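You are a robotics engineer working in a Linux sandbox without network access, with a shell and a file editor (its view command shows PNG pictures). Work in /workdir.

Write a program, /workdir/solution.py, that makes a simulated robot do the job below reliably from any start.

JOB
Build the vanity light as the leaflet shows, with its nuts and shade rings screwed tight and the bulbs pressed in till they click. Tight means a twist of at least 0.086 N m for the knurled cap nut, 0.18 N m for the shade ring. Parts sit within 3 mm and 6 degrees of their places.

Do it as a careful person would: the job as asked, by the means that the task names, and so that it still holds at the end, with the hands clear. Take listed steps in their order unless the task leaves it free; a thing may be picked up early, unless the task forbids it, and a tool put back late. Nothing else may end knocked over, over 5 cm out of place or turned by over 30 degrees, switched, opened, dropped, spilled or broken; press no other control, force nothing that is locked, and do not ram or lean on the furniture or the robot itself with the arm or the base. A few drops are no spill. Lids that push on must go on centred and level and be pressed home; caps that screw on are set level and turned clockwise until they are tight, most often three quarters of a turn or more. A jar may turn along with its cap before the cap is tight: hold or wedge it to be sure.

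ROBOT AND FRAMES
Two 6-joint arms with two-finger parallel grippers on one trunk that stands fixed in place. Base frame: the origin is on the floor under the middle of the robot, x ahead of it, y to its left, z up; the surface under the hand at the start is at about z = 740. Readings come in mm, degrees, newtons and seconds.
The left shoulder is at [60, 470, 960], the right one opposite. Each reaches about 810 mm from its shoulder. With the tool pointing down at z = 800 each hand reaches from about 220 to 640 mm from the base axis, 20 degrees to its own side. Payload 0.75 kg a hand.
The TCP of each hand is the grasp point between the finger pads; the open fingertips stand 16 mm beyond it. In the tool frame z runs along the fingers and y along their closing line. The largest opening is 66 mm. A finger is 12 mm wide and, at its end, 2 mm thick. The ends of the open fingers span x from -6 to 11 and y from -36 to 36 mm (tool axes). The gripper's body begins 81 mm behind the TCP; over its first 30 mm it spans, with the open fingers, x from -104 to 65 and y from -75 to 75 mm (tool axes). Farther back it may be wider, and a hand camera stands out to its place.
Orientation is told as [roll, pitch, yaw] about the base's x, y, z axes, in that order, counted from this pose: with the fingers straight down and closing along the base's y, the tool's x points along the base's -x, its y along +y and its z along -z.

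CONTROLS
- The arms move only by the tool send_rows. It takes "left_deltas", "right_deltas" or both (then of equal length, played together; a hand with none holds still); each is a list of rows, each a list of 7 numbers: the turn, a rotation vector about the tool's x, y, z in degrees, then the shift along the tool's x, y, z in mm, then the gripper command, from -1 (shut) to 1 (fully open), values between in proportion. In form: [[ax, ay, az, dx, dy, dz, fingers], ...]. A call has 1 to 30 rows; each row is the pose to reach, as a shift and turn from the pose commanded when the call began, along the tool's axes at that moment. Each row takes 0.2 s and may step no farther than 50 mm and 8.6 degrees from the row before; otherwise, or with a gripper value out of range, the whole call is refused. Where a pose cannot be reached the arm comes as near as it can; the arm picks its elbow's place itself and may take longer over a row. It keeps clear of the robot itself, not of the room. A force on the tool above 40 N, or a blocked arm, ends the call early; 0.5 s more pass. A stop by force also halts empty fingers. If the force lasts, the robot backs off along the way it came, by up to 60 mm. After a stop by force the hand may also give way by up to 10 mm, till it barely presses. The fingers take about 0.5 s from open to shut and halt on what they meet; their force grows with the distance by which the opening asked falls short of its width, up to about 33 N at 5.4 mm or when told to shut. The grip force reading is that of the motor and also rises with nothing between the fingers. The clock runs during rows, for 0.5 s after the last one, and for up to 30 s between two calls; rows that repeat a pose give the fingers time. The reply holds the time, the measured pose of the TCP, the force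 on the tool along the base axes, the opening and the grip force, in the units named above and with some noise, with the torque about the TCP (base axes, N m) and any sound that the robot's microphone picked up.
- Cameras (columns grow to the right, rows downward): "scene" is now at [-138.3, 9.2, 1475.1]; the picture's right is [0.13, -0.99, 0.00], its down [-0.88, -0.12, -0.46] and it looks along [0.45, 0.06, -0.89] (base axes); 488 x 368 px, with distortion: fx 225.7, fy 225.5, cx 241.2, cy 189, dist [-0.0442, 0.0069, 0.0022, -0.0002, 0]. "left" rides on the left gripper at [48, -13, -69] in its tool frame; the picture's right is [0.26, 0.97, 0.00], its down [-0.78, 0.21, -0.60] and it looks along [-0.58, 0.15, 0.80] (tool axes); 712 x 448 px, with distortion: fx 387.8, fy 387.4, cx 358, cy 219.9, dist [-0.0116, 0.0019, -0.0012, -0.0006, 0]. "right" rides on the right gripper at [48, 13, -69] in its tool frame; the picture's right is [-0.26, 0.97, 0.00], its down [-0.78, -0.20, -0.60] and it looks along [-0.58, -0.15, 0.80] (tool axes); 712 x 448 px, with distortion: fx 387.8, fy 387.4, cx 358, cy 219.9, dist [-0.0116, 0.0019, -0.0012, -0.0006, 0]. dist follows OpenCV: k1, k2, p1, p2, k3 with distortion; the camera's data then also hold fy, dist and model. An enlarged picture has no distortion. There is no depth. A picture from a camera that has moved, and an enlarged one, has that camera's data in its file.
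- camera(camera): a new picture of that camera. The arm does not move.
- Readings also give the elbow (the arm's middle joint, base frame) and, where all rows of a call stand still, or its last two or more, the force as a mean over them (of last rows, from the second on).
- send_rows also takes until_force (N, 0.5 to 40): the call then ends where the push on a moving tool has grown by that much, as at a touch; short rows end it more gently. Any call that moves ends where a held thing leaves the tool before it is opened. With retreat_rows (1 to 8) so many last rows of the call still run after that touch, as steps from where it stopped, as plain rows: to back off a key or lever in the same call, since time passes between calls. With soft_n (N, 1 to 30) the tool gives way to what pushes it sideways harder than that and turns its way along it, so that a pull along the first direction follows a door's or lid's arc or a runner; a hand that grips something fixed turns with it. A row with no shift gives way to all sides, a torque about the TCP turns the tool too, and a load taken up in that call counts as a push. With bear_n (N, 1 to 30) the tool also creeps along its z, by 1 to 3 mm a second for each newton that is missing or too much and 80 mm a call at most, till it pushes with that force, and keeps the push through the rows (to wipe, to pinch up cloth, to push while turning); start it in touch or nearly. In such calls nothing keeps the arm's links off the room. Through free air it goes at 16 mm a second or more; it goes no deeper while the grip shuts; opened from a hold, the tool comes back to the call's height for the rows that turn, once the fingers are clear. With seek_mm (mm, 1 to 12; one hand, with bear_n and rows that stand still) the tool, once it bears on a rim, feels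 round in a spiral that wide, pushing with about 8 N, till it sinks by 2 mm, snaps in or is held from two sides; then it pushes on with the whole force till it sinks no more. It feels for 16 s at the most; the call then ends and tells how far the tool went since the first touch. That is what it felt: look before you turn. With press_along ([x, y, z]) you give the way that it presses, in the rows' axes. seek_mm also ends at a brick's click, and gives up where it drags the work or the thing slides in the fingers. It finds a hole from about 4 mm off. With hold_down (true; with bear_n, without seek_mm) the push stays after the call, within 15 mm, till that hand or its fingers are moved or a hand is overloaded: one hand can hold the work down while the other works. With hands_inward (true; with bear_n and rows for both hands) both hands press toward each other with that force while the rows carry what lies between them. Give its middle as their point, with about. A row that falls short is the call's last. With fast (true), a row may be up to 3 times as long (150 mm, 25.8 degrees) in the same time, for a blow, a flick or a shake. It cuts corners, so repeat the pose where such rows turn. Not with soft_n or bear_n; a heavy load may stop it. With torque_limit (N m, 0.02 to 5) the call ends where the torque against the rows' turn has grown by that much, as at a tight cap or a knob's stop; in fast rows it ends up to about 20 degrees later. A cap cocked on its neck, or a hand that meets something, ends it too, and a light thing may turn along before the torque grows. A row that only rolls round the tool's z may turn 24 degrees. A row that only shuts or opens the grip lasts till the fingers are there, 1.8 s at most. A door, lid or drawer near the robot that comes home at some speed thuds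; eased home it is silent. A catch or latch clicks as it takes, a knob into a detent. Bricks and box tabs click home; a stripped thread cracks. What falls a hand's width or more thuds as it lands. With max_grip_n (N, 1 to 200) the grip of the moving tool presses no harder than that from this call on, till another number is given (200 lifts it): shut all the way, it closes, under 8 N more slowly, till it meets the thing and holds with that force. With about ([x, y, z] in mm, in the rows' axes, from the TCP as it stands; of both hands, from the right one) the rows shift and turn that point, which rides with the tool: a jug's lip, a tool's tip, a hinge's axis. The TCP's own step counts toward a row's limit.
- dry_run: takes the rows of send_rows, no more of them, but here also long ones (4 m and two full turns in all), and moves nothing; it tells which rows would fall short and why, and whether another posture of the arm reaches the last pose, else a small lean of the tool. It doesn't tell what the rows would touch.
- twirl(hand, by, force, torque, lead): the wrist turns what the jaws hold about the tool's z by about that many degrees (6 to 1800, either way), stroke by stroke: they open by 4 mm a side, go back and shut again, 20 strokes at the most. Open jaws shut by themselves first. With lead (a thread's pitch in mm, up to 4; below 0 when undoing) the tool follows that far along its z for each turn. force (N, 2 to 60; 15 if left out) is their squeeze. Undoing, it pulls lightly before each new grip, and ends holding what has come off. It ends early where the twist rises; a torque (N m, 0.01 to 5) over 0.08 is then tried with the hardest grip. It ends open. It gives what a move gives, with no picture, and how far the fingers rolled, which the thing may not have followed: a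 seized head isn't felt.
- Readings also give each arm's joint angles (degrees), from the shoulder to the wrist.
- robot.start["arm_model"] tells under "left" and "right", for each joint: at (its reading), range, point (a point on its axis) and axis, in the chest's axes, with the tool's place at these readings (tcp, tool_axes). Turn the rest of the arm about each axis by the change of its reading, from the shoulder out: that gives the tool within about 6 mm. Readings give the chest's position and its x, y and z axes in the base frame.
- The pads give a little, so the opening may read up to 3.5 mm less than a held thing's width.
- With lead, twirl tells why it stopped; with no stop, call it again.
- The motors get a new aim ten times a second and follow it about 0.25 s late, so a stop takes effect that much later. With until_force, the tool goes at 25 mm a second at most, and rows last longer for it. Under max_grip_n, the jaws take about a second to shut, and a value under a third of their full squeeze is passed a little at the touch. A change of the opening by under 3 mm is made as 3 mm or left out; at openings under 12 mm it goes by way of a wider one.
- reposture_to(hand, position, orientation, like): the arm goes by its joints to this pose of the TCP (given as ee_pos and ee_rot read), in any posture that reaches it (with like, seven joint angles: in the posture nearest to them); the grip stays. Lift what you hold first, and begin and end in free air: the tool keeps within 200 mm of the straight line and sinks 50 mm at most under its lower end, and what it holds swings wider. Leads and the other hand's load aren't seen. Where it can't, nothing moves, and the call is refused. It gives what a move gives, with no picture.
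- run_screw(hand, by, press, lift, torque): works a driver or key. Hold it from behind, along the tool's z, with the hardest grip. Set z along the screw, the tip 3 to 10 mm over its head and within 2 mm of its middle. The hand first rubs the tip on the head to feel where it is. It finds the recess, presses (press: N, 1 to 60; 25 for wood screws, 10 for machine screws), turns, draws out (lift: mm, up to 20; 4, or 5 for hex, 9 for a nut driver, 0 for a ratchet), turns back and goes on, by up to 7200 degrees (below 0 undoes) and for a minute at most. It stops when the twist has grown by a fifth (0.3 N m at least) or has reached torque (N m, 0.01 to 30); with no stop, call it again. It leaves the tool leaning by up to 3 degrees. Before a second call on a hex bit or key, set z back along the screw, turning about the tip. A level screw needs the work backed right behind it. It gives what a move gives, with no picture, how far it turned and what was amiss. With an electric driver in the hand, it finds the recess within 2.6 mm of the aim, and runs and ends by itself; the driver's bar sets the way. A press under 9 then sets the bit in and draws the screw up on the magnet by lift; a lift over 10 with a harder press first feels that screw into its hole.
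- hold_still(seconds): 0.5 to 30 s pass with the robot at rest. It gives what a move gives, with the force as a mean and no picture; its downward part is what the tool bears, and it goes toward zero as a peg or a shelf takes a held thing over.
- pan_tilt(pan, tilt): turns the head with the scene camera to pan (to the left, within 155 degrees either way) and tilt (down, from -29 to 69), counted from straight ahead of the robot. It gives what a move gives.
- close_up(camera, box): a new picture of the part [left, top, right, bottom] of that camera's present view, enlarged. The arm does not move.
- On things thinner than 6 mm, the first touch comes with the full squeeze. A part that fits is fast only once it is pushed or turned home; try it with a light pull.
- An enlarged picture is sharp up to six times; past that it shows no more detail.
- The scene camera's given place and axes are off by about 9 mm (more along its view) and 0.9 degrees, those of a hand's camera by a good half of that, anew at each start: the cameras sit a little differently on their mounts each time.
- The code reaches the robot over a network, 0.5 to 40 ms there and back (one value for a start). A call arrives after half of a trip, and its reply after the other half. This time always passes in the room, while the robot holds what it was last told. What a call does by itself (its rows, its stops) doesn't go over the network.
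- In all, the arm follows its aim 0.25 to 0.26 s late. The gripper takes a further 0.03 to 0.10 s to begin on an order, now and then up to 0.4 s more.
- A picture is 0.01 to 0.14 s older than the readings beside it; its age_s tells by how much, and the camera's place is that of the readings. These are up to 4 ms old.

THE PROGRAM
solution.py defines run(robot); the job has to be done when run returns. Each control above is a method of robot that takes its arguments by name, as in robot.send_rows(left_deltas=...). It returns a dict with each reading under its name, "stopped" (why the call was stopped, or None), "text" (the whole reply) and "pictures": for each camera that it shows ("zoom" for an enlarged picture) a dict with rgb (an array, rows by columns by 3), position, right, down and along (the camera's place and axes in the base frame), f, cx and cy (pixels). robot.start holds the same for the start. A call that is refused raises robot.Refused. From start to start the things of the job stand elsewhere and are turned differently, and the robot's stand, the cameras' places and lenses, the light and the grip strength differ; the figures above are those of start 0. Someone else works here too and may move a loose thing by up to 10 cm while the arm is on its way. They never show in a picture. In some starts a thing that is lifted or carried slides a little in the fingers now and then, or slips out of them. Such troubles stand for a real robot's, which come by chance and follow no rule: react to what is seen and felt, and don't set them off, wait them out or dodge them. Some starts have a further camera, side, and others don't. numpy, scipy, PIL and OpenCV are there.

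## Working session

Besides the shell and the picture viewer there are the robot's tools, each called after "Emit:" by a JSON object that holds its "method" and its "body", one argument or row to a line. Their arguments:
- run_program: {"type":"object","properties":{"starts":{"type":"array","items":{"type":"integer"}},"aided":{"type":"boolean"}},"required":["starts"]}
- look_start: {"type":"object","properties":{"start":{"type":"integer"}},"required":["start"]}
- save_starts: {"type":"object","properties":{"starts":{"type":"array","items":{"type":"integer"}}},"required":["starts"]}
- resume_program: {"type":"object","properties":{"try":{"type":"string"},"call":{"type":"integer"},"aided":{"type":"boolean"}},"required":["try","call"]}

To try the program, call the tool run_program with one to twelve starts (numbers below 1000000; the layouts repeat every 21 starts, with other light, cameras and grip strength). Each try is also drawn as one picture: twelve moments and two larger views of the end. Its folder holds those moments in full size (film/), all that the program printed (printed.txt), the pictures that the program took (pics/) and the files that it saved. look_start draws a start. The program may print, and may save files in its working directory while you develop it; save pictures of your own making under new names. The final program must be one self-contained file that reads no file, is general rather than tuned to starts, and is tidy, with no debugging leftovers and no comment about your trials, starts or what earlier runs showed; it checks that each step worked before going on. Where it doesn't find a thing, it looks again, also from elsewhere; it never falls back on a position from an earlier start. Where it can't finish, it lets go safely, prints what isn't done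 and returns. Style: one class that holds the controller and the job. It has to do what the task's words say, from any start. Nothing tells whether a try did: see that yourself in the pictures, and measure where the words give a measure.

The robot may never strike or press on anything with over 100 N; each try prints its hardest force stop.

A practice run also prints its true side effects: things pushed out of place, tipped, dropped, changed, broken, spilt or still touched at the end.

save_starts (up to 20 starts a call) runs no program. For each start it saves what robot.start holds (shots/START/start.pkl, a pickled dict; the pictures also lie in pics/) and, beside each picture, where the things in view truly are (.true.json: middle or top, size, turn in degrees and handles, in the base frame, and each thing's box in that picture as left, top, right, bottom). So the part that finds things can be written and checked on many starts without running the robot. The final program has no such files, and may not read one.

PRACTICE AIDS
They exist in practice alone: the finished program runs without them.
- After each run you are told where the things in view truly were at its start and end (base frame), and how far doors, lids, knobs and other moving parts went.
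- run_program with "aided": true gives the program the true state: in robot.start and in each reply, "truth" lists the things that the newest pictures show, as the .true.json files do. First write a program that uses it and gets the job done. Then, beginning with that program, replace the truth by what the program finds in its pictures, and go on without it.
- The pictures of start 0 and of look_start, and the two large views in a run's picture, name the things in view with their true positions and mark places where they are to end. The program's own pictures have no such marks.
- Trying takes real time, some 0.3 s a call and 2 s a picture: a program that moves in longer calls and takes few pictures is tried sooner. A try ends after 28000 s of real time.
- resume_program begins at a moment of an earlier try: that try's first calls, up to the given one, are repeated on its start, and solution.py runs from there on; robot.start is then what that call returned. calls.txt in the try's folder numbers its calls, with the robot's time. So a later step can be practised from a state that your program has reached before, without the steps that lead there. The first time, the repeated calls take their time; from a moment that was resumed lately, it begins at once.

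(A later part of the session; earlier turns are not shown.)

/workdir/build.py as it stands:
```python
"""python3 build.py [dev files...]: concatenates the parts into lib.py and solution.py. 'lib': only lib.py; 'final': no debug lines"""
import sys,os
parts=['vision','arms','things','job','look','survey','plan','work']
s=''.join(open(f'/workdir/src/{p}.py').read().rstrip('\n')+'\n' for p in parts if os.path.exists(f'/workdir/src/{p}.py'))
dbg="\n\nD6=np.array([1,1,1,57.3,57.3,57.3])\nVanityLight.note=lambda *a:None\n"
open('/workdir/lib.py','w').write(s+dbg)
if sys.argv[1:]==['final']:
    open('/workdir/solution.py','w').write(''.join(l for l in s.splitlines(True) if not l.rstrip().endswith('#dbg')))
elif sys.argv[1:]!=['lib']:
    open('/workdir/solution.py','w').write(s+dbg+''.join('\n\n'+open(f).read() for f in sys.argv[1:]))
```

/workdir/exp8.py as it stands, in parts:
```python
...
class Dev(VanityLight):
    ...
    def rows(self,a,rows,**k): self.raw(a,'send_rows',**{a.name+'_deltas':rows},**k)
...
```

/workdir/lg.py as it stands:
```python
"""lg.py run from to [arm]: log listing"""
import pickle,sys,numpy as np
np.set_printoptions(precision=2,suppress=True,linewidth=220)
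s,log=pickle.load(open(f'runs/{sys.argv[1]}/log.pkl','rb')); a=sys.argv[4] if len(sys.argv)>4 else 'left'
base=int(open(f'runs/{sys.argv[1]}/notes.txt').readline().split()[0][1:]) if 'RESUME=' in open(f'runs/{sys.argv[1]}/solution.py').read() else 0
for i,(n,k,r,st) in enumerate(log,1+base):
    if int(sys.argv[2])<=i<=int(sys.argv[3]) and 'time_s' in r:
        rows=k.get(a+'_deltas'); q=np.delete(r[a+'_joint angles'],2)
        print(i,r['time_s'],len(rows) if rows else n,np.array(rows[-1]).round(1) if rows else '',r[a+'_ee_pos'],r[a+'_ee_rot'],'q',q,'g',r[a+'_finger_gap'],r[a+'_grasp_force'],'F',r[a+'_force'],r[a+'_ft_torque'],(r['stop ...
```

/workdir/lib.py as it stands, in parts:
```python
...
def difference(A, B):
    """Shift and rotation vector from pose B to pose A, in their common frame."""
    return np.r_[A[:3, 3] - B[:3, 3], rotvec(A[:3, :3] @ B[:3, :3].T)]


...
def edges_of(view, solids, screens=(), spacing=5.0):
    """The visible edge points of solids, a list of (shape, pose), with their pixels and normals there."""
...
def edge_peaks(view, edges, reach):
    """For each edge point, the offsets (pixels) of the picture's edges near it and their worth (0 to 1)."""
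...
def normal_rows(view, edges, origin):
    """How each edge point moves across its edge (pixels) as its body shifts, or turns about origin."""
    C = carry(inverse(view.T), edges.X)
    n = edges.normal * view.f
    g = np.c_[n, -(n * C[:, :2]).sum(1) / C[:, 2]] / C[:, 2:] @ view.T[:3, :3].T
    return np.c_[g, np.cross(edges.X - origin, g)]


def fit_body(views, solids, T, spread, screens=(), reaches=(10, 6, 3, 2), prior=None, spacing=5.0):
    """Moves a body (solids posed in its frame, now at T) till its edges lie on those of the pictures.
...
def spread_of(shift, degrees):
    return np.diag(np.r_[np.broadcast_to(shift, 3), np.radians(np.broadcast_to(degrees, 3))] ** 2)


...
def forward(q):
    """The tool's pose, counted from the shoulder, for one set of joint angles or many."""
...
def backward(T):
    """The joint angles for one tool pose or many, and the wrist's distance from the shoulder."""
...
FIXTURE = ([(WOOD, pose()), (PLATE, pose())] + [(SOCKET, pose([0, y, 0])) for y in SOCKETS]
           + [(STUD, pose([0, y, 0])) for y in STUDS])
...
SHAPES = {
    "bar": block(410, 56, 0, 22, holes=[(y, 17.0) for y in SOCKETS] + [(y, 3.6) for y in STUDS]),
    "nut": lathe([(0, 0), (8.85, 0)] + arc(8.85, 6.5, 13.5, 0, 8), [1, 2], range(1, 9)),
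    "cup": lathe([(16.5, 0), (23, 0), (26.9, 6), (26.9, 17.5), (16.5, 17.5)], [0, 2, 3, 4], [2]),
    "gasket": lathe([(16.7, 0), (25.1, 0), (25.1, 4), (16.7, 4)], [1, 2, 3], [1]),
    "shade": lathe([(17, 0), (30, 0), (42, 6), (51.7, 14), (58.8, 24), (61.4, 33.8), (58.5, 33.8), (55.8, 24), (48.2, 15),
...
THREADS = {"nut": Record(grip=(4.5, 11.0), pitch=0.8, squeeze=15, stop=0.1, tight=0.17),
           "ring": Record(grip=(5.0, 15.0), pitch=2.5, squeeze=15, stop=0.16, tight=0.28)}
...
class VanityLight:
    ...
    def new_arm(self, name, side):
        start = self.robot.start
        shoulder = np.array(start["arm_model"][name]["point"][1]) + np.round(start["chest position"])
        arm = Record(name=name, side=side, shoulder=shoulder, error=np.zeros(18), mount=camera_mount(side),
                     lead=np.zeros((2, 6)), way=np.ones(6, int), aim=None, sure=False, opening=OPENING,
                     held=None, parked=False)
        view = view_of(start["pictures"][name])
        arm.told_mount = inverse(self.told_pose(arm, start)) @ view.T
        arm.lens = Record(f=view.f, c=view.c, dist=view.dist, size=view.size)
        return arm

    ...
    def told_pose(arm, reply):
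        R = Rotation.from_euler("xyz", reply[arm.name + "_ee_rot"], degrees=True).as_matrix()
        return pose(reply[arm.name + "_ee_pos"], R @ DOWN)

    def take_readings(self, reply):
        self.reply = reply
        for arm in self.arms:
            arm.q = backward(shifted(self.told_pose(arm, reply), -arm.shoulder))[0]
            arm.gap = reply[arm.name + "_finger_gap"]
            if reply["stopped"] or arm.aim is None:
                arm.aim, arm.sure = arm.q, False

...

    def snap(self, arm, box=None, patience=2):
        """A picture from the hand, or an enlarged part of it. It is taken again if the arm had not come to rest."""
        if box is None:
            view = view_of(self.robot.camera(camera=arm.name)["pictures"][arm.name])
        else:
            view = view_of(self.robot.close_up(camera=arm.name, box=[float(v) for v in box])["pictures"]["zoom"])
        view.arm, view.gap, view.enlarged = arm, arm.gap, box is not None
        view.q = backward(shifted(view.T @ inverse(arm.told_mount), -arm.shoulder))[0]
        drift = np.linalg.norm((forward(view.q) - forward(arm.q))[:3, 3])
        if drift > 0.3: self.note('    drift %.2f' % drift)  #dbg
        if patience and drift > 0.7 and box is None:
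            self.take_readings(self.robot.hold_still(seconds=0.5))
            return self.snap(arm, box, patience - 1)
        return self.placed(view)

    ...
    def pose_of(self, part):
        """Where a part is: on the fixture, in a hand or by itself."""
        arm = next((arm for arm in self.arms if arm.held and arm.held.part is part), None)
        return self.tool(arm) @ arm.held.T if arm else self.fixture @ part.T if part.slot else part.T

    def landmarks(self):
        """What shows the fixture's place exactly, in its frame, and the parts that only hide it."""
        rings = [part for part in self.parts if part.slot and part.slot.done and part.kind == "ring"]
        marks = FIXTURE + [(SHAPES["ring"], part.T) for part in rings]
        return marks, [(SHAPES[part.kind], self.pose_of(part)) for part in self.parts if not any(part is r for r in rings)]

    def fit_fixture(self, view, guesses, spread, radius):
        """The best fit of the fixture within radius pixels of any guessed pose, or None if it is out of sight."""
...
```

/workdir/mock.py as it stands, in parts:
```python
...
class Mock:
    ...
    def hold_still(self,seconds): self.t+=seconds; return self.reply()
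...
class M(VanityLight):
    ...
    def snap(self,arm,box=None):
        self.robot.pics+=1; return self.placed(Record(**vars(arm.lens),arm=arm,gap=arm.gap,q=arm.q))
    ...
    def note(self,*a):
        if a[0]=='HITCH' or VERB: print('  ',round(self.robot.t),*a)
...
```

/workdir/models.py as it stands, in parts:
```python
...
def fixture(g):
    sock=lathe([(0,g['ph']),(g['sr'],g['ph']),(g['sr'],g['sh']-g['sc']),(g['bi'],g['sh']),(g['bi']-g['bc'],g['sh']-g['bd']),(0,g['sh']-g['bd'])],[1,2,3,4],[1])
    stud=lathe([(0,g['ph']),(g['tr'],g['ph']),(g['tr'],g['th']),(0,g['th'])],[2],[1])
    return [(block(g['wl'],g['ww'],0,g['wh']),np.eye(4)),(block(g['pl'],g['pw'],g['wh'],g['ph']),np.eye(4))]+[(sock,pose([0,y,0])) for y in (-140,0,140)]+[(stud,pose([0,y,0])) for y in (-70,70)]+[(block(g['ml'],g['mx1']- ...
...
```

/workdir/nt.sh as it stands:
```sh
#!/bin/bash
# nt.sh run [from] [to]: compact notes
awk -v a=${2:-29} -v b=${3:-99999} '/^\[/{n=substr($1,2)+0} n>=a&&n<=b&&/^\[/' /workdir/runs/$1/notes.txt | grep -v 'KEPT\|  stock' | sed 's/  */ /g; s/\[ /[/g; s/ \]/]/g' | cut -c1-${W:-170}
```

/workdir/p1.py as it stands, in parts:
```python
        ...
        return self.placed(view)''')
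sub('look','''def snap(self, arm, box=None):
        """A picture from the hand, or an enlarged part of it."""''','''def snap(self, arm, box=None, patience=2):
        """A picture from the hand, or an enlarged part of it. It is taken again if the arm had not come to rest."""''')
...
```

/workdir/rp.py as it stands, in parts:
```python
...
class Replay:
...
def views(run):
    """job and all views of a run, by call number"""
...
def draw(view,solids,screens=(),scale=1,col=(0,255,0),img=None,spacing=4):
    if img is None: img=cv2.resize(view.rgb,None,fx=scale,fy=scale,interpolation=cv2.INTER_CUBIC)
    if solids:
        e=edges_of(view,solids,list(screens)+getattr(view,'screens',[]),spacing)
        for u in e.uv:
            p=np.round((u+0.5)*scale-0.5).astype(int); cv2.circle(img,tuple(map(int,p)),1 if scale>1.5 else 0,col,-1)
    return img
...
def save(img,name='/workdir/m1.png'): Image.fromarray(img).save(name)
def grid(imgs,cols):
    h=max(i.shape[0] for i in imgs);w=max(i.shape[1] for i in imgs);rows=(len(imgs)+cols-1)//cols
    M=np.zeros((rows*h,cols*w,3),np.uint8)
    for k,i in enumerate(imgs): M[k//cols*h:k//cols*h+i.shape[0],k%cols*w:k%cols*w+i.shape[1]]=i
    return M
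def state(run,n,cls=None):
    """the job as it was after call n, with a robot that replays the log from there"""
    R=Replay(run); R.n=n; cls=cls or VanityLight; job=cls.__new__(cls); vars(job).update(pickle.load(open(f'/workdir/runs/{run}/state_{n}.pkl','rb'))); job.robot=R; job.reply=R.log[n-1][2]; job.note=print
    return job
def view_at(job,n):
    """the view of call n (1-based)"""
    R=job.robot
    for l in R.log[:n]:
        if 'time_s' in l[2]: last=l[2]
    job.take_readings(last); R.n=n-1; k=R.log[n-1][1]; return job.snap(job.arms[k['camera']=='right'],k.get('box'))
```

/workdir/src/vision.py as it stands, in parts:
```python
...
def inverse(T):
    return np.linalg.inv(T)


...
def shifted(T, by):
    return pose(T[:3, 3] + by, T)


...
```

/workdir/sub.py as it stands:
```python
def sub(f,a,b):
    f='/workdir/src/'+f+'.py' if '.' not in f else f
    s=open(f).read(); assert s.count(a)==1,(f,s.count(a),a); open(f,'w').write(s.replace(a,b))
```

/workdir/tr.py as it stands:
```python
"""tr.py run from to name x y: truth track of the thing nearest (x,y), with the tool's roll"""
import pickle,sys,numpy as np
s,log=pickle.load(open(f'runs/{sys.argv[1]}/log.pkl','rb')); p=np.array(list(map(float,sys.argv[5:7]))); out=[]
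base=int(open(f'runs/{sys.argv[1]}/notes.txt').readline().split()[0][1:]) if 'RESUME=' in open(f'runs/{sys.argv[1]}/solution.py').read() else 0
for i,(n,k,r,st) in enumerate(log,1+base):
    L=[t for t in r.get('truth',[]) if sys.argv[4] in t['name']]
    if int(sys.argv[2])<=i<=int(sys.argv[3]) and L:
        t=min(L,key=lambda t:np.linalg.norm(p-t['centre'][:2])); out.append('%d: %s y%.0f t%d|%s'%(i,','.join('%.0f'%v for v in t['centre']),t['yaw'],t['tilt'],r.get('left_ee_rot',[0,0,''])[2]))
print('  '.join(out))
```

```bash
cd /workdir && python3 - <<'E'
from sub import sub
sub('look','''    def snap(self, arm, box=None, patience=2):
        """A picture from the hand, or an enlarged part of it. It is taken again if the arm had not come to rest."""''','''    def snap(self, arm, box=None):
        """A picture from the hand, or an enlarged part of it."""''')
sub('look','''        view.arm, view.gap, view.enlarged = arm, arm.gap, box is not None
        view.q = backward(shifted(view.T @ inverse(arm.told_mount), -arm.shoulder))[0]
        drift = np.linalg.norm((forward(view.q) - forward(arm.q))[:3, 3])
        if drift > 0.3: self.note('    drift %.2f' % drift)  #dbg
        if patience and drift > 0.7 and box is None:
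            self.take_readings(self.robot.hold_still(seconds=0.5))
            return self.snap(arm, box, patience - 1)
''','''        view.arm, view.q, view.gap, view.enlarged = arm, arm.q, arm.gap, box is not None
''')
sub('job','''        arm.told_mount = inverse(self.told_pose(arm, start)) @ view.T
''','')
E
python3 build.py lib; grep -n told_mount src/*.py mock.py; ls runs/018_start4/state_2[789]*; cat > an41.py <<'E'
from rp import *
job=state('018_start4',284); ims=[]
for n in (290,294):
    v=view_at(job,n); marks,scr=job.landmarks()
    im=draw(v,[(s,job.fixture@T) for s,T in marks],scr,1.3)
    ims.append(draw(v,scr,[],1.3,(255,0,0),im))
save(grid(ims,2))
E
rm -f m1.png; python3 an41.py; cat src/vision.py | sed -n 200,370p
```

```text
runs/018_start4/state_275.pkl
runs/018_start4/state_284.pkl
runs/018_start4/state_294.pkl
    rgb = np.asarray(picture["rgb"])
    return Record(T=pose(picture["position"], u @ vt), rgb=rgb, image=smoothed(rgb), size=np.array(rgb.shape[1::-1]),
                  f=np.array([picture["f"], picture.get("fy", picture["f"])], float),
                  c=np.array([picture["cx"], picture["cy"]], float),
                  dist=np.array(picture.get("dist", np.zeros(5)), float))


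def pixels(view, X):
    """Where points given in the camera's frame show in the picture."""
    depth = np.maximum(X[..., 2], 1e-3)
    x, y = np.clip(X[..., 0] / depth, -2, 2), np.clip(X[..., 1] / depth, -2, 2)
    k1, k2, p1, p2, k3 = view.dist
    s = x * x + y * y
    k = 1 + s * (k1 + s * (k2 + s * k3))
    return np.stack([x * k + 2 * p1 * x * y + p2 * (s + 2 * x * x),
                     y * k + 2 * p2 * x * y + p1 * (s + 2 * y * y)], -1) * view.f + view.c


def project(view, X):
    return pixels(view, carry(inverse(view.T), X))


def on_level(view, uv, z):
    """Where the rays through pixels meet the level z."""
    K = np.array([[view.f[0], 0, view.c[0]], [0, view.f[1], view.c[1]], [0, 0, 1]])
    xy = cv2.undistortPoints(np.asarray(uv, float).reshape(-1, 1, 2), K, view.dist)[:, 0]
    rays = np.c_[xy, np.ones(len(xy))] @ view.T[:3, :3].T
    return (view.T[:3, 3] + rays * ((z - view.T[2, 3]) / rays[:, 2:])).reshape(np.shape(uv)[:-1] + (3,))


def sample(image, uv):
    uv = np.asarray(uv, np.float32)
    flat = uv.reshape(-1, uv.shape[-2], 2)
    values = [cv2.remap(image, part, None, cv2.INTER_LINEAR, borderMode=cv2.BORDER_REPLICATE)
              for part in np.array_split(flat, len(flat) // 30000 + 1)]
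    return np.concatenate(values).reshape(uv.shape[:-1] + image.shape[2:])


def edges_of(view, solids, screens=(), spacing=5.0):
    """The visible edge points of solids, a list of (shape, pose), with their pixels and normals there."""
    eye, found = view.T[:3, 3], []
    for shape, T in solids:
        own = carry(inverse(T), eye)
        distance = max(np.linalg.norm(own - shape.middle) - 0.5 * min(shape.size, 100), 40)
        X, along, out = outline(shape, own, spacing * distance / view.f[0])
        found.append((carry(T, X), along @ T[:3, :3].T, out @ T[:3, :3].T))
    X, along, out = (np.concatenate(v) for v in zip(*found))
    C = carry(inverse(view.T), X)
    uv = pixels(view, C)
    keep = (C[:, 2] > 20) & (uv > 4).all(1) & (uv < view.size - 5).all(1)
    for shape, T in list(solids) + list(screens):
        back = inverse(T)
        keep[keep] = ~hides(shape, carry(back, (X + 0.4 * out)[keep]), carry(back, eye))
    X, uv = X[keep], uv[keep]
    tangent = unit(project(view, X + 0.1 * along[keep]) - uv)
    return Record(X=X, uv=uv, normal=np.c_[-tangent[:, 1], tangent[:, 0]], tangent=tangent)


def edge_strength(view, edges, reach):
    """The picture's contrast across each edge point, at each whole pixel up to reach to both sides."""
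    steps = np.arange(-reach - 1, reach + 2)[None, :, None]
    line = edges.uv[:, None] + steps * edges.normal[:, None]
    colour = sum(sample(view.image, line + k * edges.tangent[:, None]) for k in (-1.5, 0, 1.5)) / 3
    return np.sqrt((((colour[:, 2:] - colour[:, :-2]) / 2) ** 2).mean(-1))


def edge_peaks(view, edges, reach):
    """For each edge point, the offsets (pixels) of the picture's edges near it and their worth (0 to 1)."""
    s = edge_strength(view, edges, reach + 1)
    left, mid, right = s[:, :-2], s[:, 1:-1], s[:, 2:]
    offset = np.arange(-reach, reach + 1) + np.clip((right - left) / (2 * np.maximum(2 * mid - left - right, 1e-9)), -0.5, 0.5)
    worth = mid ** 2 / (mid ** 2 + 0.025 ** 2) * ((mid >= left) & (mid > right) & (mid > 0.008))
    return offset, worth


def normal_rows(view, edges, origin):
    """How each edge point moves across its edge (pixels) as its body shifts, or turns about origin."""
    C = carry(inverse(view.T), edges.X)
    n = edges.normal * view.f
    g = np.c_[n, -(n * C[:, :2]).sum(1) / C[:, 2]] / C[:, 2:] @ view.T[:3, :3].T
    return np.c_[g, np.cross(edges.X - origin, g)]


def fit_body(views, solids, T, spread, screens=(), reaches=(10, 6, 3, 2), prior=None, spacing=5.0):
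    """Moves a body (solids posed in its frame, now at T) till its edges lie on those of the pictures.
    spread is the 6 x 6 covariance of the prior pose, in the terms of difference()."""
    prior = T if prior is None else prior
    stiffness = np.linalg.inv(spread)
    result = Record(T=T, score=0.0, count=0, information=np.zeros((6, 6)))
    for reach in reaches:
        rows, offsets, worths = [], [], []
        for view in views:
            edges = edges_of(view, [(s, T @ P) for s, P in solids], list(screens) + getattr(view, "screens", []), spacing)
            if len(edges.X):
                offset, worth = edge_peaks(view, edges, reach + 2)
                rows.append(normal_rows(view, edges, T[:3, 3]))
                offsets.append(offset)
                worths.append(worth)
        if sum(map(len, rows)) < 8:
            return Record(T=T, score=0.0, count=0, information=np.zeros((6, 6)))
        J, offset, worth = np.concatenate(rows), np.concatenate(offsets), np.concatenate(worths)
        known, step = difference(T, prior), np.zeros(6)
        for width in np.geomspace(reach * 0.6, max(reach * 0.25, 0.7), 5):
            miss = offset - (J @ step)[:, None]
            vote = worth * np.exp(-0.5 * (miss / width) ** 2)
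            total = vote.sum(1)
            target = (vote * offset).sum(1) / np.maximum(total, 1e-9)
            weight = total / (total + 0.15) * np.minimum(total + 0.2, 1) / (2.0 * max(width, 1))
            information = J.T @ (J * weight[:, None])
            step = np.linalg.solve(information + stiffness, J.T @ (weight * target) - stiffness @ known)
        T = moved(T, step)
        miss = offset - (J @ step)[:, None]
        result = Record(T=T, score=float((worth * np.exp(-0.5 * (miss / 1.0) ** 2)).max(1).mean()), count=len(J),
                        information=information)
    return result


def spread_of(shift, degrees):
    return np.diag(np.r_[np.broadcast_to(shift, 3), np.radians(np.broadcast_to(degrees, 3))] ** 2)


def edge_maps(image, slack):
    """For each of eight directions, how clearly an edge with that normal passes within slack pixels."""
    gx, gy = (cv2.Sobel(image, cv2.CV_32F, i, 1 - i, ksize=3, scale=1 / 8) for i in (1, 0))
    xx, xy, yy = ((a * b).mean(-1) for a, b in ((gx, gx), (gx, gy), (gy, gy)))
    total, maps = xx + yy + 1e-9, []
    disc = cv2.getStructuringElement(cv2.MORPH_ELLIPSE, (2 * slack + 1,) * 2)
    for a in np.arange(8) * math.pi / 8:
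        c, s = np.float32(math.cos(a)), np.float32(math.sin(a))
        across = c * c * xx + 2 * c * s * xy + s * s * yy
        clear = across / (across + np.float32(0.03 ** 2)) * (across / total) ** 4
        maps.append(cv2.GaussianBlur(cv2.dilate(clear, disc), (0, 0), 0.5 + 0.5 * slack))
    return np.array(maps)


def direction_bins(normals):
    return np.round(np.arctan2(normals[:, 1], normals[:, 0]) / (math.pi / 8)).astype(int) % 8


def best_places(score, count, apart, least=0.0):
    """The (row, column) of the highest peaks of a score map."""
    score, found = score.copy(), []
    for _ in range(count):
        row, column = np.unravel_index(np.argmax(score), score.shape)
        if score[row, column] <= least:
            break
        found.append((row, column))
        score[max(row - apart, 0):row + apart + 1, max(column - apart, 0):column + apart + 1] = -1
    return found


def view_maps(view):
    """The edge maps of a view, at half its size."""
    if not hasattr(view, "maps"):
        view.maps = edge_maps(cv2.resize(view.image, None, fx=0.5, fy=0.5, interpolation=cv2.INTER_AREA), 1)
    return view.maps


def scored_shifts(view, edges, radius, count):
    """The shifts in the picture, up to radius pixels, under which the edge points fit it best, with their scores."""
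    r = int(radius / 2) + 1
    corners = np.round(edges.uv / 2 - 0.25).astype(int) - r
    low, high = corners.min(0), corners.max(0) + 2 * r + 1
    maps = view_maps(view)[:, max(low[1], 0):high[1], max(low[0], 0):high[0]]
    before = np.maximum(-low, 0)
    maps = np.pad(maps, [(0, 0), *zip(before[::-1], (high - low - before)[::-1] - maps.shape[1:])], constant_values=0.25)
    score = np.zeros((2 * r + 1,) * 2, np.float32)
    for k, (u, v) in zip(direction_bins(edges.normal), corners - low):
        score += maps[k, v:v + 2 * r + 1, u:u + 2 * r + 1]
    return [(score[row, column] / len(edges.uv), 2.0 * np.array([column - r, row - r]))
            for row, column in best_places(score, count, 4)]
```

View /workdir/m1.png

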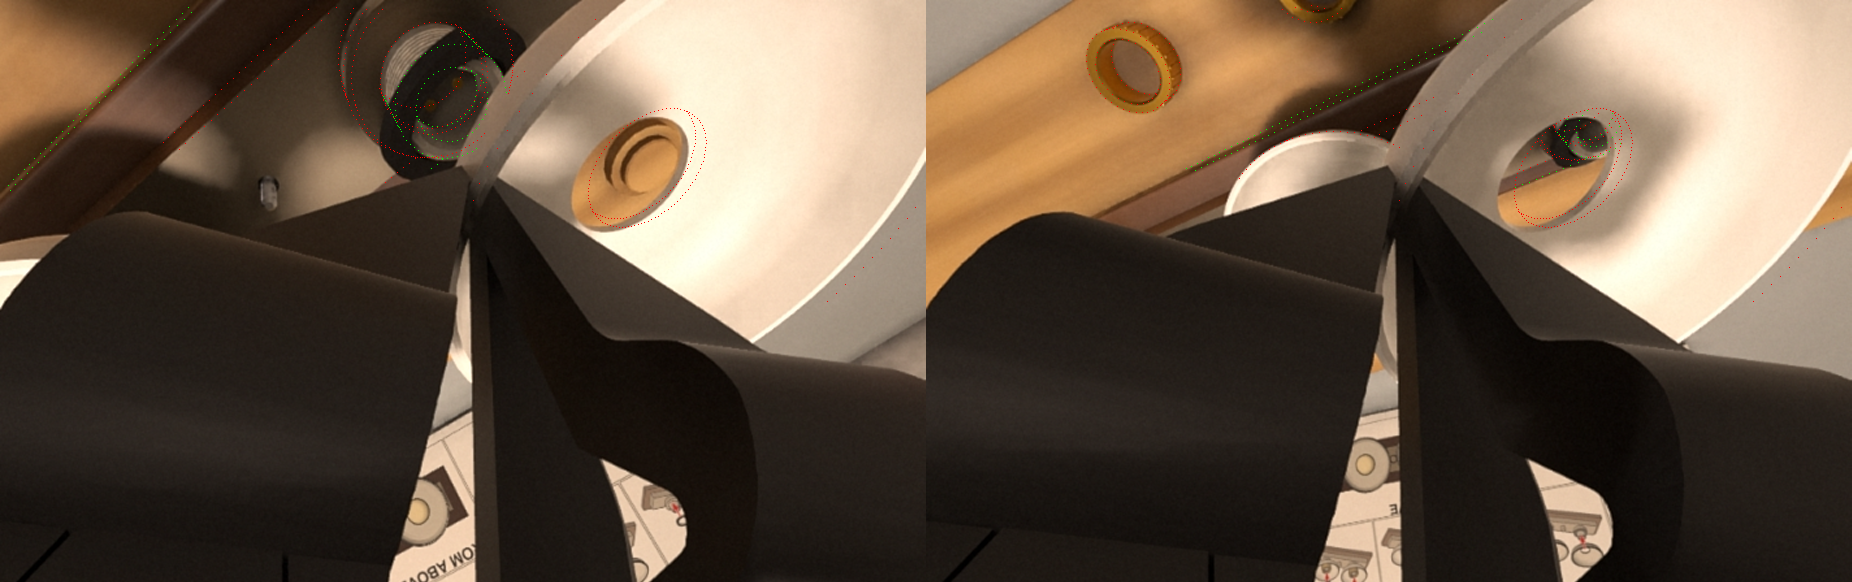

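```bash
cd /workdir && W=140 ./nt.sh 018_start10 228 430 | grep -v -E 'settle|drift' | grep -v 'shut' | awk '/PICK shade/{p=1} p' | head -75
```

```text
[235 216.2] PICK shade left cost 1.2 grip 0 [322.73 749.03 747.95] lean 10 d 365 q456 [15. 44. -3.] to -140.0
[237 219.4] fixture hidden
[237 219.4] part 0.78 0.78 n141 [-1.28 0.7 -3.56] axis [0. 0.13 0.99] z 744.4
[237 219.4] TRUE [314.0, 754.0, 762.0] tilt 8 ft [733.0, 791.0] est-true [7.5 -2. -0.9]
[239 221.8] gap 2.3 high 0.0
[240 223.1] DELIVER shade cost 0.9 -140.0 lean 18 d 493 q456 [20. 62. 1.]
[246 228.6] fixture not seen 0.39 n96
[252 232.4] fixture hidden
[258 235.8] fixture hidden
[260 237.3] calib 0.85 n116 chi 0 [1.56 0.42 -0.38 -0.06 0.07 -0.06] fixture [1.1 -0.03 -0.04]
[260 237.3] DELIVER shade cost 0.9 -140.0 lean 18 d 494 q456 [20. 62. 1.]
[266 241.6] fixture not seen 0.41 n90
[272 245.4] fixture hidden
[278 248.8] fixture hidden
[284 252.3] calib 0.82 n114 chi 0 [0.23 1.46 -0.38 -0.05 0.1 -0.11] fixture [-0.37 0.91 -0.1]
[284 252.3] DELIVER shade cost 0.9 -140.0 lean 18 d 493 q456 [20. 62. 1.]
[290 256.7] fixture not seen 0.39 n91
[296 260.5] fixture hidden
[302 264.1] fixture hidden
[304 265.6] calib 0.82 n116 chi 0 [0.4 -0.17 -0.62 -0.07 0.05 0.04] fixture [0.06 -0.56 0.07]
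[304 265.6] DELIVER shade cost 0.9 -140.0 lean 18 d 493 q456 [20. 62. 1.]
[310 269.8] fixture not seen 0.36 n86
[316 273.7] fixture hidden
[322 277.1] fixture hidden
[324 278.6] calib 0.81 n118 chi 0 [0.66 0.47 -0.64 -0.07 0.07 -0.03] fixture [0.14 -0.07 -0.01]
[324 278.6] DELIVER shade cost 0.9 -140.0 lean 18 d 493 q456 [20. 62. 1.]
[330 282.8] calib 0.42 n87 chi 8 [1.01 1.83 2.62 0.02 0.13 -0.28] fixture [1.47 1.29 -0.01]
[330 282.8] load 0.70 n136 [-2.6 -3.25 0.38 1.18 0.73 -0.54] at [1.36 43.8 56.57] gap 2.3
[330 282.8] TRUE [488.0, 109.0, 870.0] tilt 2 ft [850.0, 890.0] est-true [4.2 -2.7 0.1]
[334 286.7] lower to 74.0: 78.5 [-0.64 -140.69] [-2.6, -2.2, 11.5]
[335 287.9] HITCH the shade did not go onto its post
[335 287.9] DELIVER shade cost 1.0 -140.0 lean 19 d 487 q456 [21. 60. 1.]
[341 291.3] calib 0.60 n102 chi 8 [-2.2 -1.68 0.66 -0.2 0.03 -0.01] fixture [-1.33 -1.17 -0.13]
[341 291.3] load 0.70 n129 [0.13 -0.1 -0.46 0.12 -0.44 0.65] at [1.49 43.7 56.11] gap 2.3
[341 291.3] TRUE [492.0, 115.0, 872.0] tilt 1 ft [854.0, 890.0] est-true [4.1 -1.2 0.1]
[345 295.3] lower to 74.0: 73.3 [-0.84 -141.34] [1.7, -2.8, 1.6]
[346 296.2] lower to 64.0: 63.1 [-1.01 -140.74] [-1.0, -1.6, 2.0]
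[347 297.2] lower to 58.5: 60.3 [-0.66 -141.43] [-0.9, -3.6, 5.9]
[354 301.5] calib 0.54 n129 chi 1 [-0.08 -0.64 -0.46 -0.17 -0.16 0.27] fixture [-0.16 -0.13 0.09]
[354 301.5] seat 0.74 0.89 n89 [0.32 0.68 59.89] tilt 0.7 want 59.5
[354 301.5] TRUE [444.0, 111.0, 826.0] tilt 0 ft [809.0, 843.0] est-true [5.1 -2.3 -0.6]
[354 301.5] PICK shade left cost 1.6 grip 0 [546.67 573. 751.91] lean 18 d 443 q456 [23. 47. -1.] to 0.0
[360 306.1] fixture hidden
[360 306.1] part 0.84 0.84 n146 [-0.23 -0.11 -3.91] axis [-0. -0.01 1.] z 748.0
[360 306.1] TRUE [540.0, 575.0, 766.0] tilt 0 ft [749.0, 783.0] est-true [6.4 -2.3 -1.1]
[362 308.7] gap 2.3 high 2.6
[363 310.1] DELIVER shade cost 0.9 0.0 lean 18 d 409 q456 [22. 52. -2.]
[369 314.4] calib 0.48 n91 chi 1 [-0.61 -0.22 -0.28 0.06 0.12 0.08] fixture [-0.42 -0.21 0.1]
[369 314.4] load 0.70 n150 [1.22 -3.76 0.04 1.64 -0.76 -0.06] at [7.34 43.32 58.33] gap 2.3
[369 314.4] TRUE [472.0, 285.0, 870.0] tilt 2 ft [851.0, 890.0] est-true [5.6 -1.8 0.6]
[373 318.2] lower to 74.0: 77.0 [-0.08 -1.39] [-0.9, -1.6, 6.2]
[374 319.2] lower to 64.0: 63.8 [-0.36 -1.14] [0.3, -1.9, 2.0]
[375 320.1] lower to 58.5: 59.9 [-0.47 -1.33] [-1.5, -3.4, 6.9]
[382 324.2] calib 0.51 n203 chi 3 [0.62 -0.27 -1.63 0.2 -0.17 -0.03] fixture [0.78 -0.34 -0.02]
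[382 324.2] seat 0.74 0.85 n94 [-0.29 0.63 60.72] tilt 0.6 want 59.5
[382 324.2] TRUE [444.0, 251.0, 826.0] tilt 0 ft [809.0, 843.0] est-true [6.3 -2.9 -0.6]
[382 324.2] PICK shade right cost 17.2 grip 2 [625.15 -86.87 752.58] lean 19 d 564 q456 [7. 53. 92.] to [357.64 -107.45]
[390 331.1] fixture hidden
[390 331.1] part 0.78 0.78 n132 [2.44 -0.61 -3.33] axis [0.25 -0.01 0.97] z 749.3
[390 331.1] TRUE [630.0, -87.0, 765.0] tilt 14 ft [732.0, 799.0] est-true [1.7 -0.7 0.6]
[392 333.3] gap 2.3 high -3.2
[393 334.6] DELIVER shade cost 11.4 [357.64 -107.45] lean 30 d 522 q456 [29. 76. -36.]
[394 336.6] STOPPED send_rows stopped in row 4 (right hand): the held thing left the tool; the commanded pose is now the measured one
[394 336.6] HITCH the shade slipped out of the fingers
[399 339.5] fixture hidden
[399 339.5] PICK shade right cost 11.2 grip 1 [585.75 -102.69 751.39] lean 19 d 530 q456 [-11. 48. -50.] to [357.64 -107.45]
[405 343.5] fixture hidden
[405 343.5] part 0.89 0.89 n157 [2.69 1.39 -1.93] axis [-0.01 -0.01 1.] z 749.5
[405 343.5] TRUE [583.0, -100.0, 766.0] tilt 0 ft [749.0, 783.0] est-true [5.3 -1.4 0.4]
[407 345.7] gap 3.5 high 0.2
[408 347.0] DELIVER shade cost 10.5 [357.64 -107.45] lean 18 d 425 q456 [-24. 45. 5.]
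[414 350.8] fixture hidden
[414 350.8] load 0.71 n167 [-0.32 2.54 1.15 -1.14 0.76 0.01] at [2.46 -44.43 57.6] gap 3.4
[414 350.8] TRUE [350.0, -107.0, 788.0] tilt 2 ft [768.0, 807.0] est-true [5. -0.2 -0.7]
[415 352.1] put down [-0.5 0.15 -0.85 0.03 -0.01 -0.07]
```

```bash
cd /workdir && W=140 ./nt.sh 018_start10 415 430 | grep -v -E 'settle|drift' | head -20; python3 lg.py 018_start10 390 395 right | cut -c1-220;  python3 lg.py 018_start10 420 430 right | cut -c1-220; python3 lg.py 018_start10 420 430 left | cut -c1-220; python3 tr.py 018_start10 388 430 dish 450 -100
```

```text
[415 352.1] put down [-0.5 0.15 -0.85 0.03 -0.01 -0.07]
[417 354.3] PICK shade left cost 1.7 grip 0 [357.14 -107.3 749.] lean 18 d 529 q456 [6. 47. 67.] to 140.0
[425 362.0] fixture hidden
[425 362.0] part 0.83 0.83 n145 [1.57 -0.66 0.33] axis [-0.01 0.01 1.] z 749.3
[425 362.0] TRUE [353.0, -107.0, 766.0] tilt 0 ft [749.0, 783.0] est-true [5.5 -0.8 0.2]
[427 364.2] gap 3.2 high 1.5
[428 365.5] HITCH the shade slipped out of the fingers
[428 365.5] Traceback (most recent call last):
[428 365.5] real seconds 793
391 332.4 3 [ 0.1  1.3  0.8 -3.9  0.6 63.5 -0.4] [580.3, -124.5, 794.4] [17.2, 9.3, -63.0] q [31.1 55.1 54.4  9.7 52.9 90.8] g 20.3 0.0 F [-11.3, -7.4, 2.4] [-0.15, 0.21, 0.05] 
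392 333.3 1 [ 0.  0.  0.  0.  0.  0. -1.] [579.7, -124.0, 792.5] [17.1, 9.0, -62.9] q [31.3 55.3 54.3  9.3 52.9 91.1] g 2.3 30.1 F [-10.3, -5.3, 1.5] [-0.1, 0.22, 0.03] 
393 334.6 4 [ -2.   -0.1  -0.4   6.8  16.8 -45.1  -1. ] [577.9, -125.4, 810.5] [16.5, 9.0, -63.0] q [31.3 53.6 54.   9.  55.5 91.6] g 2.3 29.5 F [-2.2, -1.3, -6.5] [0.11, -0.1, -0.01] 
394 336.6 9 [   3.6   47.5 -110.    62.3 -171.7   -8.    -1. ] [492.8, -129.5, 844.8] [14.9, 9.1, -2.2] q [32.  46.1 61.2 18.2 72.5 29.8] g 0.0 22.6 F [-7.6, -4.4, -3.2] [0.08, -0.23, -0.04] stopped in r
395 337.8 3 [  14.9   -3.8  -41.9  105.5   19.8 -151.     1. ] [415.3, -145.1, 1000.8] [2.4, -1.0, 37.9] q [41.5 24.3 67.4  2.3 87.3  3.5] g 65.8 0.0 F [8.9, 6.8, 1.7] [0.17, -0.12, -0.01] 
420 359.9 reposture_to  [345.9, -466.6, 979.3] [0.9, 0.8, -1.8] q [  0.  -10.9 117.7   1.   74.    1.4] g 20.4 0.2 F [6.6, 0.7, 0.4] [-0.03, -0.16, -0.03] 
422 361.0 hold_still  [345.7, -466.6, 979.2] [0.9, 0.8, -1.8] q [  0.  -10.9 117.7   1.   74.    1.4] g 20.4 0.2 F [6.5, 0.2, 0.4] [-0.04, -0.14, 0.03] 
424 362.0 hold_still  [345.8, -466.7, 979.1] [0.9, 0.9, -1.8] q [  0.  -10.9 117.8   1.   74.    1.4] g 20.4 0.0 F [5.7, -0.4, 0.5] [-0.09, -0.14, -0.02] 
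426 363.2 send_rows  [345.5, -466.7, 979.0] [0.9, 0.9, -1.8] q [  0.  -10.9 117.8   1.   74.    1.4] g 20.4 0.1 F [5.8, 1.1, 0.0] [-0.03, -0.14, 0.04] 
427 364.2 send_rows  [345.4, -466.7, 979.0] [0.9, 0.9, -1.8] q [  0.  -11.  117.8   1.   74.    1.4] g 20.4 0.0 F [5.5, -0.1, -0.3] [-0.04, -0.12, -0.02] 
428 365.5 send_rows  [345.3, -466.7, 979.0] [1.0, 0.9, -1.8] q [  0.  -11.  117.9   1.   74.1   1.4] g 20.4 0.1 F [5.0, 0.2, -1.3] [-0.04, -0.11, 0.0] 
420 359.9 reposture_to  [302.9, -38.6, 845.3] [15.9, -1.1, -136.3] q [ 66.   39.   74.2  -5.6  51.5 -67.3] g 20.4 0.0 F [-3.9, 9.6, 1.0] [-0.05, -0.04, -0.01] 
422 361.0 hold_still  [303.3, -40.6, 845.6] [16.3, -1.2, -136.5] q [ 66.   39.1  74.2  -5.6  51.1 -67.4] g 20.4 0.1 F [-0.4, 1.7, 2.1] [0.23, 0.04, -0.01] 
424 362.0 hold_still  [303.2, -40.6, 845.5] [16.3, -1.2, -136.5] q [ 66.1  39.1  74.2  -5.5  51.1 -67.4] g 20.4 0.0 F [-1.0, 1.4, 1.5] [0.19, 0.06, 0.01] 
426 363.2 3 [-1.   0.6 -0.5  5.7  4.  61.2 -0.4] [316.9, -52.3, 786.5] [16.9, -0.9, -136.2] q [ 65.4  47.5  70.6  -6.5  45.9 -66.8] g 20.4 0.0 F [-4.4, 9.8, 2.4] [0.18, 0.14, 0.03] 
427 364.2 1 [ 0.  0.  0. -0.  0. -0. -1.] [318.0, -54.1, 787.9] [17.3, -0.8, -136.4] q [ 65.5  47.6  70.2  -6.8  45.8 -66.9] g 3.2 30.3 F [-4.8, 10.1, 2.6] [-0.03, -0.05, 0.04] 
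428 365.5 4 [ -2.4  -0.9   0.1  -3.1  20.7 -46.3  -1. ] [318.1, -54.2, 810.2] [17.2, -0.8, -136.3] q [ 65.4  45.4  69.6  -6.5  48.5 -67.3] g 6.9 0.4 F [-0.9, 1.8, -4.6] [-0.18, -0.12, -0.03] 
388: 630,-87,765 y-172 t14|  389: 630,-87,765 y-172 t14|4.1  390: 630,-87,765 y-172 t14|  391: 630,-87,765 y-172 t14|4.1  392: 629,-89,771 y-174 t5|4.1  393: 627,-90,788 y-174 t6|4.2  394: 583,-100,766 y-157 t0|4.2  395: 583,-100,766 y-157 t0|4.2  396: 583,-100,766 y-157 t0|4.2  397: 583,-100,766 y-157 t0|  398: 583,-100,766 y-157 t0|4.2  399: 583,-100,766 y-157 t0|  400: 583,-100,766 y-157 t0|4.2  401: 583,-100,766 y-157 t0|  402: 583,-100,766 y-157 t0|4.2  403: 583,-100,766 y-157 t0|  404: 583,-100,766 y-157 t0|4.2  405: 583,-100,766 y-157 t0|  406: 583,-100,766 y-157 t0|4.2  407: 583,-99,766 y-155 t0|4.2  408: 582,-100,786 y-155 t1|4.2  409: 350,-106,789 y-175 t2|4.2  410: 350,-106,789 y-175 t2|  411: 350,-106,788 y-175 t2|4.2  412: 350,-106,788 y-175 t2|  413: 350,-107,788 y-175 t2|4.2  414: 350,-107,788 y-175 t2|  415: 353,-107,766 y-175 t0|4.2  416: 353,-107,766 y-175 t0|4.2  417: 353,-107,766 y-175 t0|4.2  418: 353,-107,766 y-175 t0|4.2  419: 353,-107,766 y-175 t0|-133.8  420: 353,-107,766 y-175 t0|-136.3  421: 353,-107,766 y-175 t0|  422: 353,-107,766 y-175 t0|-136.5  423: 353,-107,766 y-175 t0|  424: 353,-107,766 y-175 t0|-136.5  425: 353,-107,766 y-175 t0|  426: 353,-107,766 y-175 t0|-136.2  427: 357,-104,768 y-169 t2|-136.4  428: 354,-100,774 y-168 t14|-136.3
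```

```bash
cd /workdir
python3 - <<'E'
from sub import sub
sub('vision','''    X, along, out = (np.concatenate(v) for v in zip(*found))
''','''    X, along, out = (np.concatenate(v) for v in zip(*found))
    owner = np.repeat(np.arange(len(found)), [len(points) for points, _, _ in found])
''')
sub('vision','''return Record(X=X, uv=uv, normal=np.c_[-tangent[:, 1], tangent[:, 0]], tangent=tangent)''','''return Record(X=X, uv=uv, normal=np.c_[-tangent[:, 1], tangent[:, 0]], tangent=tangent, owner=owner[keep])''')
sub('vision','''def fit_body(views, solids, T, spread, screens=(), reaches=(10, 6, 3, 2), prior=None, spacing=5.0):
    """Moves a body (solids posed in its frame, now at T) till its edges lie on those of the pictures.
    spread is the 6 x 6 covariance of the prior pose, in the terms of difference()."""
    prior = T if prior is None else prior
''','''def fit_body(views, solids, T, spread, screens=(), reaches=(10, 6, 3, 2), prior=None, trust=None):
    """Moves a body (solids posed in its frame, now at T) till its edges lie on those of the pictures.
    spread is the 6 x 6 covariance of the prior pose, in the terms of difference(). trust weighs the solids."""
    prior = T if prior is None else prior
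    trust = np.ones(len(solids)) if trust is None else trust
''')
sub('vision','''        rows, offsets, worths = [], [], []
        for view in views:
            edges = edges_of(view, [(s, T @ P) for s, P in solids], list(screens) + getattr(view, "screens", []), spacing)
            if len(edges.X):
                offset, worth = edge_peaks(view, edges, reach + 2)
                rows.append(normal_rows(view, edges, T[:3, 3]))
                offsets.append(offset)
                worths.append(worth)
        if sum(map(len, rows)) < 8:
            return Record(T=T, score=0.0, count=0, information=np.zeros((6, 6)))
        J, offset, worth = np.concatenate(rows), np.concatenate(offsets), np.concatenate(worths)
''','''        found = []
        for view in views:
            edges = edges_of(view, [(s, T @ P) for s, P in solids], list(screens) + getattr(view, "screens", []))
            if len(edges.X):
                found.append((normal_rows(view, edges, T[:3, 3]), *edge_peaks(view, edges, reach + 2), trust[edges.owner]))
        if sum(len(rows) for rows, *_ in found) < 8:
            return Record(T=T, score=0.0, count=0, information=np.zeros((6, 6)))
        J, offset, worth, trusted = (np.concatenate(v) for v in zip(*found))
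''')
sub('vision','''weight = total / (total + 0.15)''','''weight = trusted * total / (total + 0.15)''')
sub('look','''        """What shows the fixture's place exactly, in its frame, and the parts that only hide it."""
        rings = [part for part in self.parts if part.slot and part.slot.done and part.kind == "ring"]
        marks = FIXTURE + [(SHAPES["ring"], part.T) for part in rings]
        return marks, [(SHAPES[part.kind], self.pose_of(part)) for part in self.parts if not any(part is r for r in rings)]
''','''        """The solids that show the fixture's place, in its frame; how far each can be trusted, since some parts
        sit with play; and the parts that only hide them."""
        mounted = [part for part in self.parts if part.slot and part.slot.done]
        trust = np.array([1.0] * len(FIXTURE) + [1.0 if part.kind in THREADS else 0.12 for part in mounted])
        return (FIXTURE + [(SHAPES[part.kind], part.T) for part in mounted], trust,
                [(SHAPES[part.kind], self.pose_of(part)) for part in self.parts if not (part.slot and part.slot.done)])
''')
sub('look','''        marks, screens = self.landmarks()
        starts = []''','''        marks, trust, screens = self.landmarks()
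        starts = []''')
sub('look','''screens, (12, 8, 4, 2), T)''','''screens, (12, 8, 4, 2), T, trust)''')
E
grep -n "spacing" src/*.py | cut -c1-120; python3 build.py lib
cat > an42.py <<'E'
from rp import *
import re
for run in sys.argv[1:]:
  ks=sorted(int(f.split('_')[-1][:-4]) for f in glob.glob(f'runs/{run}/state_*.pkl')); R=Replay(run); txt=open(f'runs/{run}/notes.txt').read(); seen=set()
  for k in ks:
    job=state(run,k); n=next((i+1 for i in range(k,len(R.log)) if R.log[i][0]=='camera'),None)
    if n is None or n>480 and '4' in run[-1]: continue
    held=[a.held.part.kind for a in job.arms if a.held]; done=sum(s.done for s in job.slots)
    if (done,len(held)) in seen or done<4: continue
    seen.add((done,len(held)))
    v=view_at(job,n); out=[]
    for mode in ('old','new'):
        if mode=='old':
            job.landmarks=lambda:(FIXTURE,np.ones(len(FIXTURE)),[(SHAPES[p.kind],job.pose_of(p)) for p in job.parts])
        else: del job.landmarks
        t=time.time(); fit=job.fit_fixture(v,[job.fixture],spread_of(2,.5),10); t=time.time()-t
        if fit is None: out.append('hidden'); continue
        sd=np.sqrt(np.diag(np.linalg.inv(fit.information+np.linalg.inv(spread_of(2,.5))))[:2])
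        out.append('%.2f n%d %s sd%s'%(fit.score,fit.count,difference(fit.T,job.fixture)[:3].round(1),sd.round(1)))
    wrong=[job.fit_fixture(v,[shifted(job.fixture,d)],spread_of(2,.5),10) for d in ([0,40,0],[0,-70,0],[40,0,0])]
    print(run[-2:],n,done,held,' | '.join(out),'wrong',['%.2f'%f.score if f else '-' for f in wrong],'%.1fs'%t)
E
python3 an42.py 018_start6 018_start10 018_start4 | sed 's/  */ /g' | grep -v "hidden | hidden"
```

```text
src/vision.py:238:def edges_of(view, solids, screens=(), spacing=5.0):
src/vision.py:244:        X, along, out = outline(shape, own, spacing * distance / view.f[0])
t6 179 4 ['gasket'] 0.73 n238 [-1.4 -0.7 0.6] sd[0.1 0.1] | 0.45 n489 [-1.4 -0.7 0.6] sd[0.1 0.1] wrong ['0.38', '0.23', '0.11'] 0.1s
t6 198 5 ['gasket'] 0.86 n135 [-1.5 -0.3 -0.4] sd[0.6 0.2] | 0.63 n205 [-1.5 -0.3 -0.4] sd[0.6 0.2] wrong ['0.16', '0.13', '0.17'] 0.1s
t6 220 6 ['gasket'] 0.56 n213 [-1.4 0.4 0.2] sd[0.3 0.1] | 0.53 n448 [-1.6 0.4 0.3] sd[0.3 0.1] wrong ['0.18', '0.12', '0.17'] 0.1s
t6 229 7 [] 0.61 n200 [ 1.5 -0.1 1.7] sd[0.6 2. ] | 0.54 n417 [ 0.4 -0.4 -1.2] sd[0.3 0.6] wrong ['0.48', '0.43', '0.12'] 0.1s
t6 312 8 ['shade'] 0.52 n214 [-2.2 -0.9 -0.4] sd[0.2 0.4] | 0.46 n530 [-2.1 -0.9 -0.4] sd[0.1 0.3] wrong ['0.34', '0.28', '0.15'] 0.1s
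t6 349 9 ['shade'] 0.28 n82 [ 0.1 0.9 -0.4] sd[0.8 0.5] | 0.25 n165 [-0.1 0.1 1.5] sd[0.8 0.5] wrong ['0.22', '0.19', '0.17'] 0.1s
t6 370 10 [] hidden | 0.62 n45 [-0.1 0.6 -0.9] sd[1.2 0.6] wrong ['0.15', '-', '0.34'] 0.1s
t6 375 10 ['ring'] 0.62 n233 [-1.6 -0.2 -1.1] sd[0.3 0.2] | 0.54 n376 [-1.6 -0.1 -1.2] sd[0.3 0.1] wrong ['0.12', '0.16', '0.12'] 0.1s
t6 427 11 ['ring'] 0.69 n110 [-0.5 -1.3 -0. ] sd[0.2 0.2] | 0.53 n317 [-0.4 -1.1 -0.4] sd[0.2 0.2] wrong ['0.05', '0.11', '0.07'] 0.1s
t6 483 12 [] 0.58 n118 [ 0.6 2.1 -1.2] sd[1. 0.4] | 0.52 n499 [-0.3 1.9 0.3] sd[0.6 0.3] wrong ['0.31', '0.28', '0.26'] 0.1s
t6 490 12 ['ring'] 0.45 n121 [-0.4 -0.9 -0.5] sd[0.6 0.3] | 0.55 n357 [-2.4 0.5 0.9] sd[0.4 0.2] wrong ['0.13', '0.11', '0.08'] 0.1s
t6 549 13 ['bulb'] 0.73 n89 [-0. -1.7 1.5] sd[0.7 0.2] | 0.63 n344 [ 0.2 -1.8 1.4] sd[0.5 0.2] wrong ['0.13', '0.11', '0.16'] 0.1s
t6 590 14 ['bulb'] 0.61 n58 [0.1 1.2 1. ] sd[0.6 0.5] | 0.57 n566 [0.7 1.2 0.6] sd[0.3 0.1] wrong ['0.18', '0.16', '0.18'] 0.1s
t6 615 15 [] 0.69 n51 [1. 0.2 0.4] sd[1. 1.1] | 0.50 n102 [1. 0.2 0.3] sd[1. 0.8] wrong ['0.23', '-', '0.29'] 0.1s
t6 624 15 ['bulb'] 0.52 n68 [-2.3 -0.4 1.5] sd[0.4 1.4] | 0.61 n391 [-2.4 0.8 3.8] sd[0.3 0.6] wrong ['0.18', '0.14', '0.15'] 0.1s
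10 176 4 ['gasket'] 0.62 n149 [ 0. -0.8 0.2] sd[0.3 0.3] | 0.53 n331 [ 0.8 -0.2 -1. ] sd[0.1 0.2] wrong ['0.38', '0.33', '0.13'] 0.1s
10 203 5 ['gasket'] 0.74 n209 [-0.3 -0.8 -0.4] sd[0.1 0.1] | 0.56 n341 [-0.2 -0.8 -0.4] sd[0.1 0.1] wrong ['0.22', '0.28', '0.14'] 0.1s
10 219 6 ['gasket'] 0.62 n128 [ 0.6 -1.9 0.1] sd[0.6 0.4] | 0.41 n233 [ 0.6 -2. 0. ] sd[0.6 0.4] wrong ['0.25', '0.47', '0.12'] 0.1s
10 242 7 ['shade'] 0.36 n92 [0.8 0.9 1.5] sd[1.2 0.5] | 0.27 n191 [0.8 0.7 1.4] sd[1.2 0.5] wrong ['0.35', '0.20', '0.19'] 0.1s
10 365 8 ['shade'] 0.43 n97 [0.3 0.1 1.4] sd[0.4 0.5] | 0.29 n264 [-0.9 -0.2 1.5] sd[0.3 0.6] wrong ['0.36', '0.39', '0.18'] 0.1s
t4 174 4 ['gasket'] 0.67 n189 [0.3 0.8 0.2] sd[0.3 0.4] | 0.53 n338 [0. 0.7 0.3] sd[0.2 0.3] wrong ['0.30', '0.34', '0.10'] 0.1s
t4 190 5 ['gasket'] 0.82 n127 [0.1 0. 0.5] sd[0.7 0.3] | 0.63 n198 [0.1 0. 0.6] sd[0.6 0.3] wrong ['0.17', '0.11', '0.14'] 0.1s
t4 202 6 [] 0.90 n47 [ 0.8 -0.9 0.2] sd[0.5 0.4] | 0.62 n80 [ 0.8 -0.9 0.1] sd[0.5 0.4] wrong ['0.46', '0.55', '0.13'] 0.0s
t4 209 6 ['gasket'] 0.72 n146 [ 0.6 0.7 -1.9] sd[0.2 0.1] | 0.46 n325 [ 0.5 0.7 -1.9] sd[0.2 0.1] wrong ['0.20', '0.18', '0.13'] 0.1s
t4 219 7 [] 0.52 n258 [ 1.4 -0.3 0.3] sd[0.1 0.3] | 0.42 n596 [ 1.4 -0.6 0.5] sd[0.1 0.3] wrong ['0.31', '0.39', '0.11'] 0.1s
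t4 228 7 ['ring'] 0.81 n59 [ 1.1 0. -0.8] sd[0.8 2. ] | 0.84 n96 [ 0.8 0. -0.1] sd[0.6 2. ] wrong ['0.85', '0.86', '0.15'] 0.1s
t4 286 8 ['shade'] 0.38 n167 [ 1. -0.6 -0. ] sd[0.1 0.5] | 0.35 n364 [0.9 0. 1.2] sd[0.1 0.5] wrong ['0.29', '0.23', '0.13'] 0.1s
```

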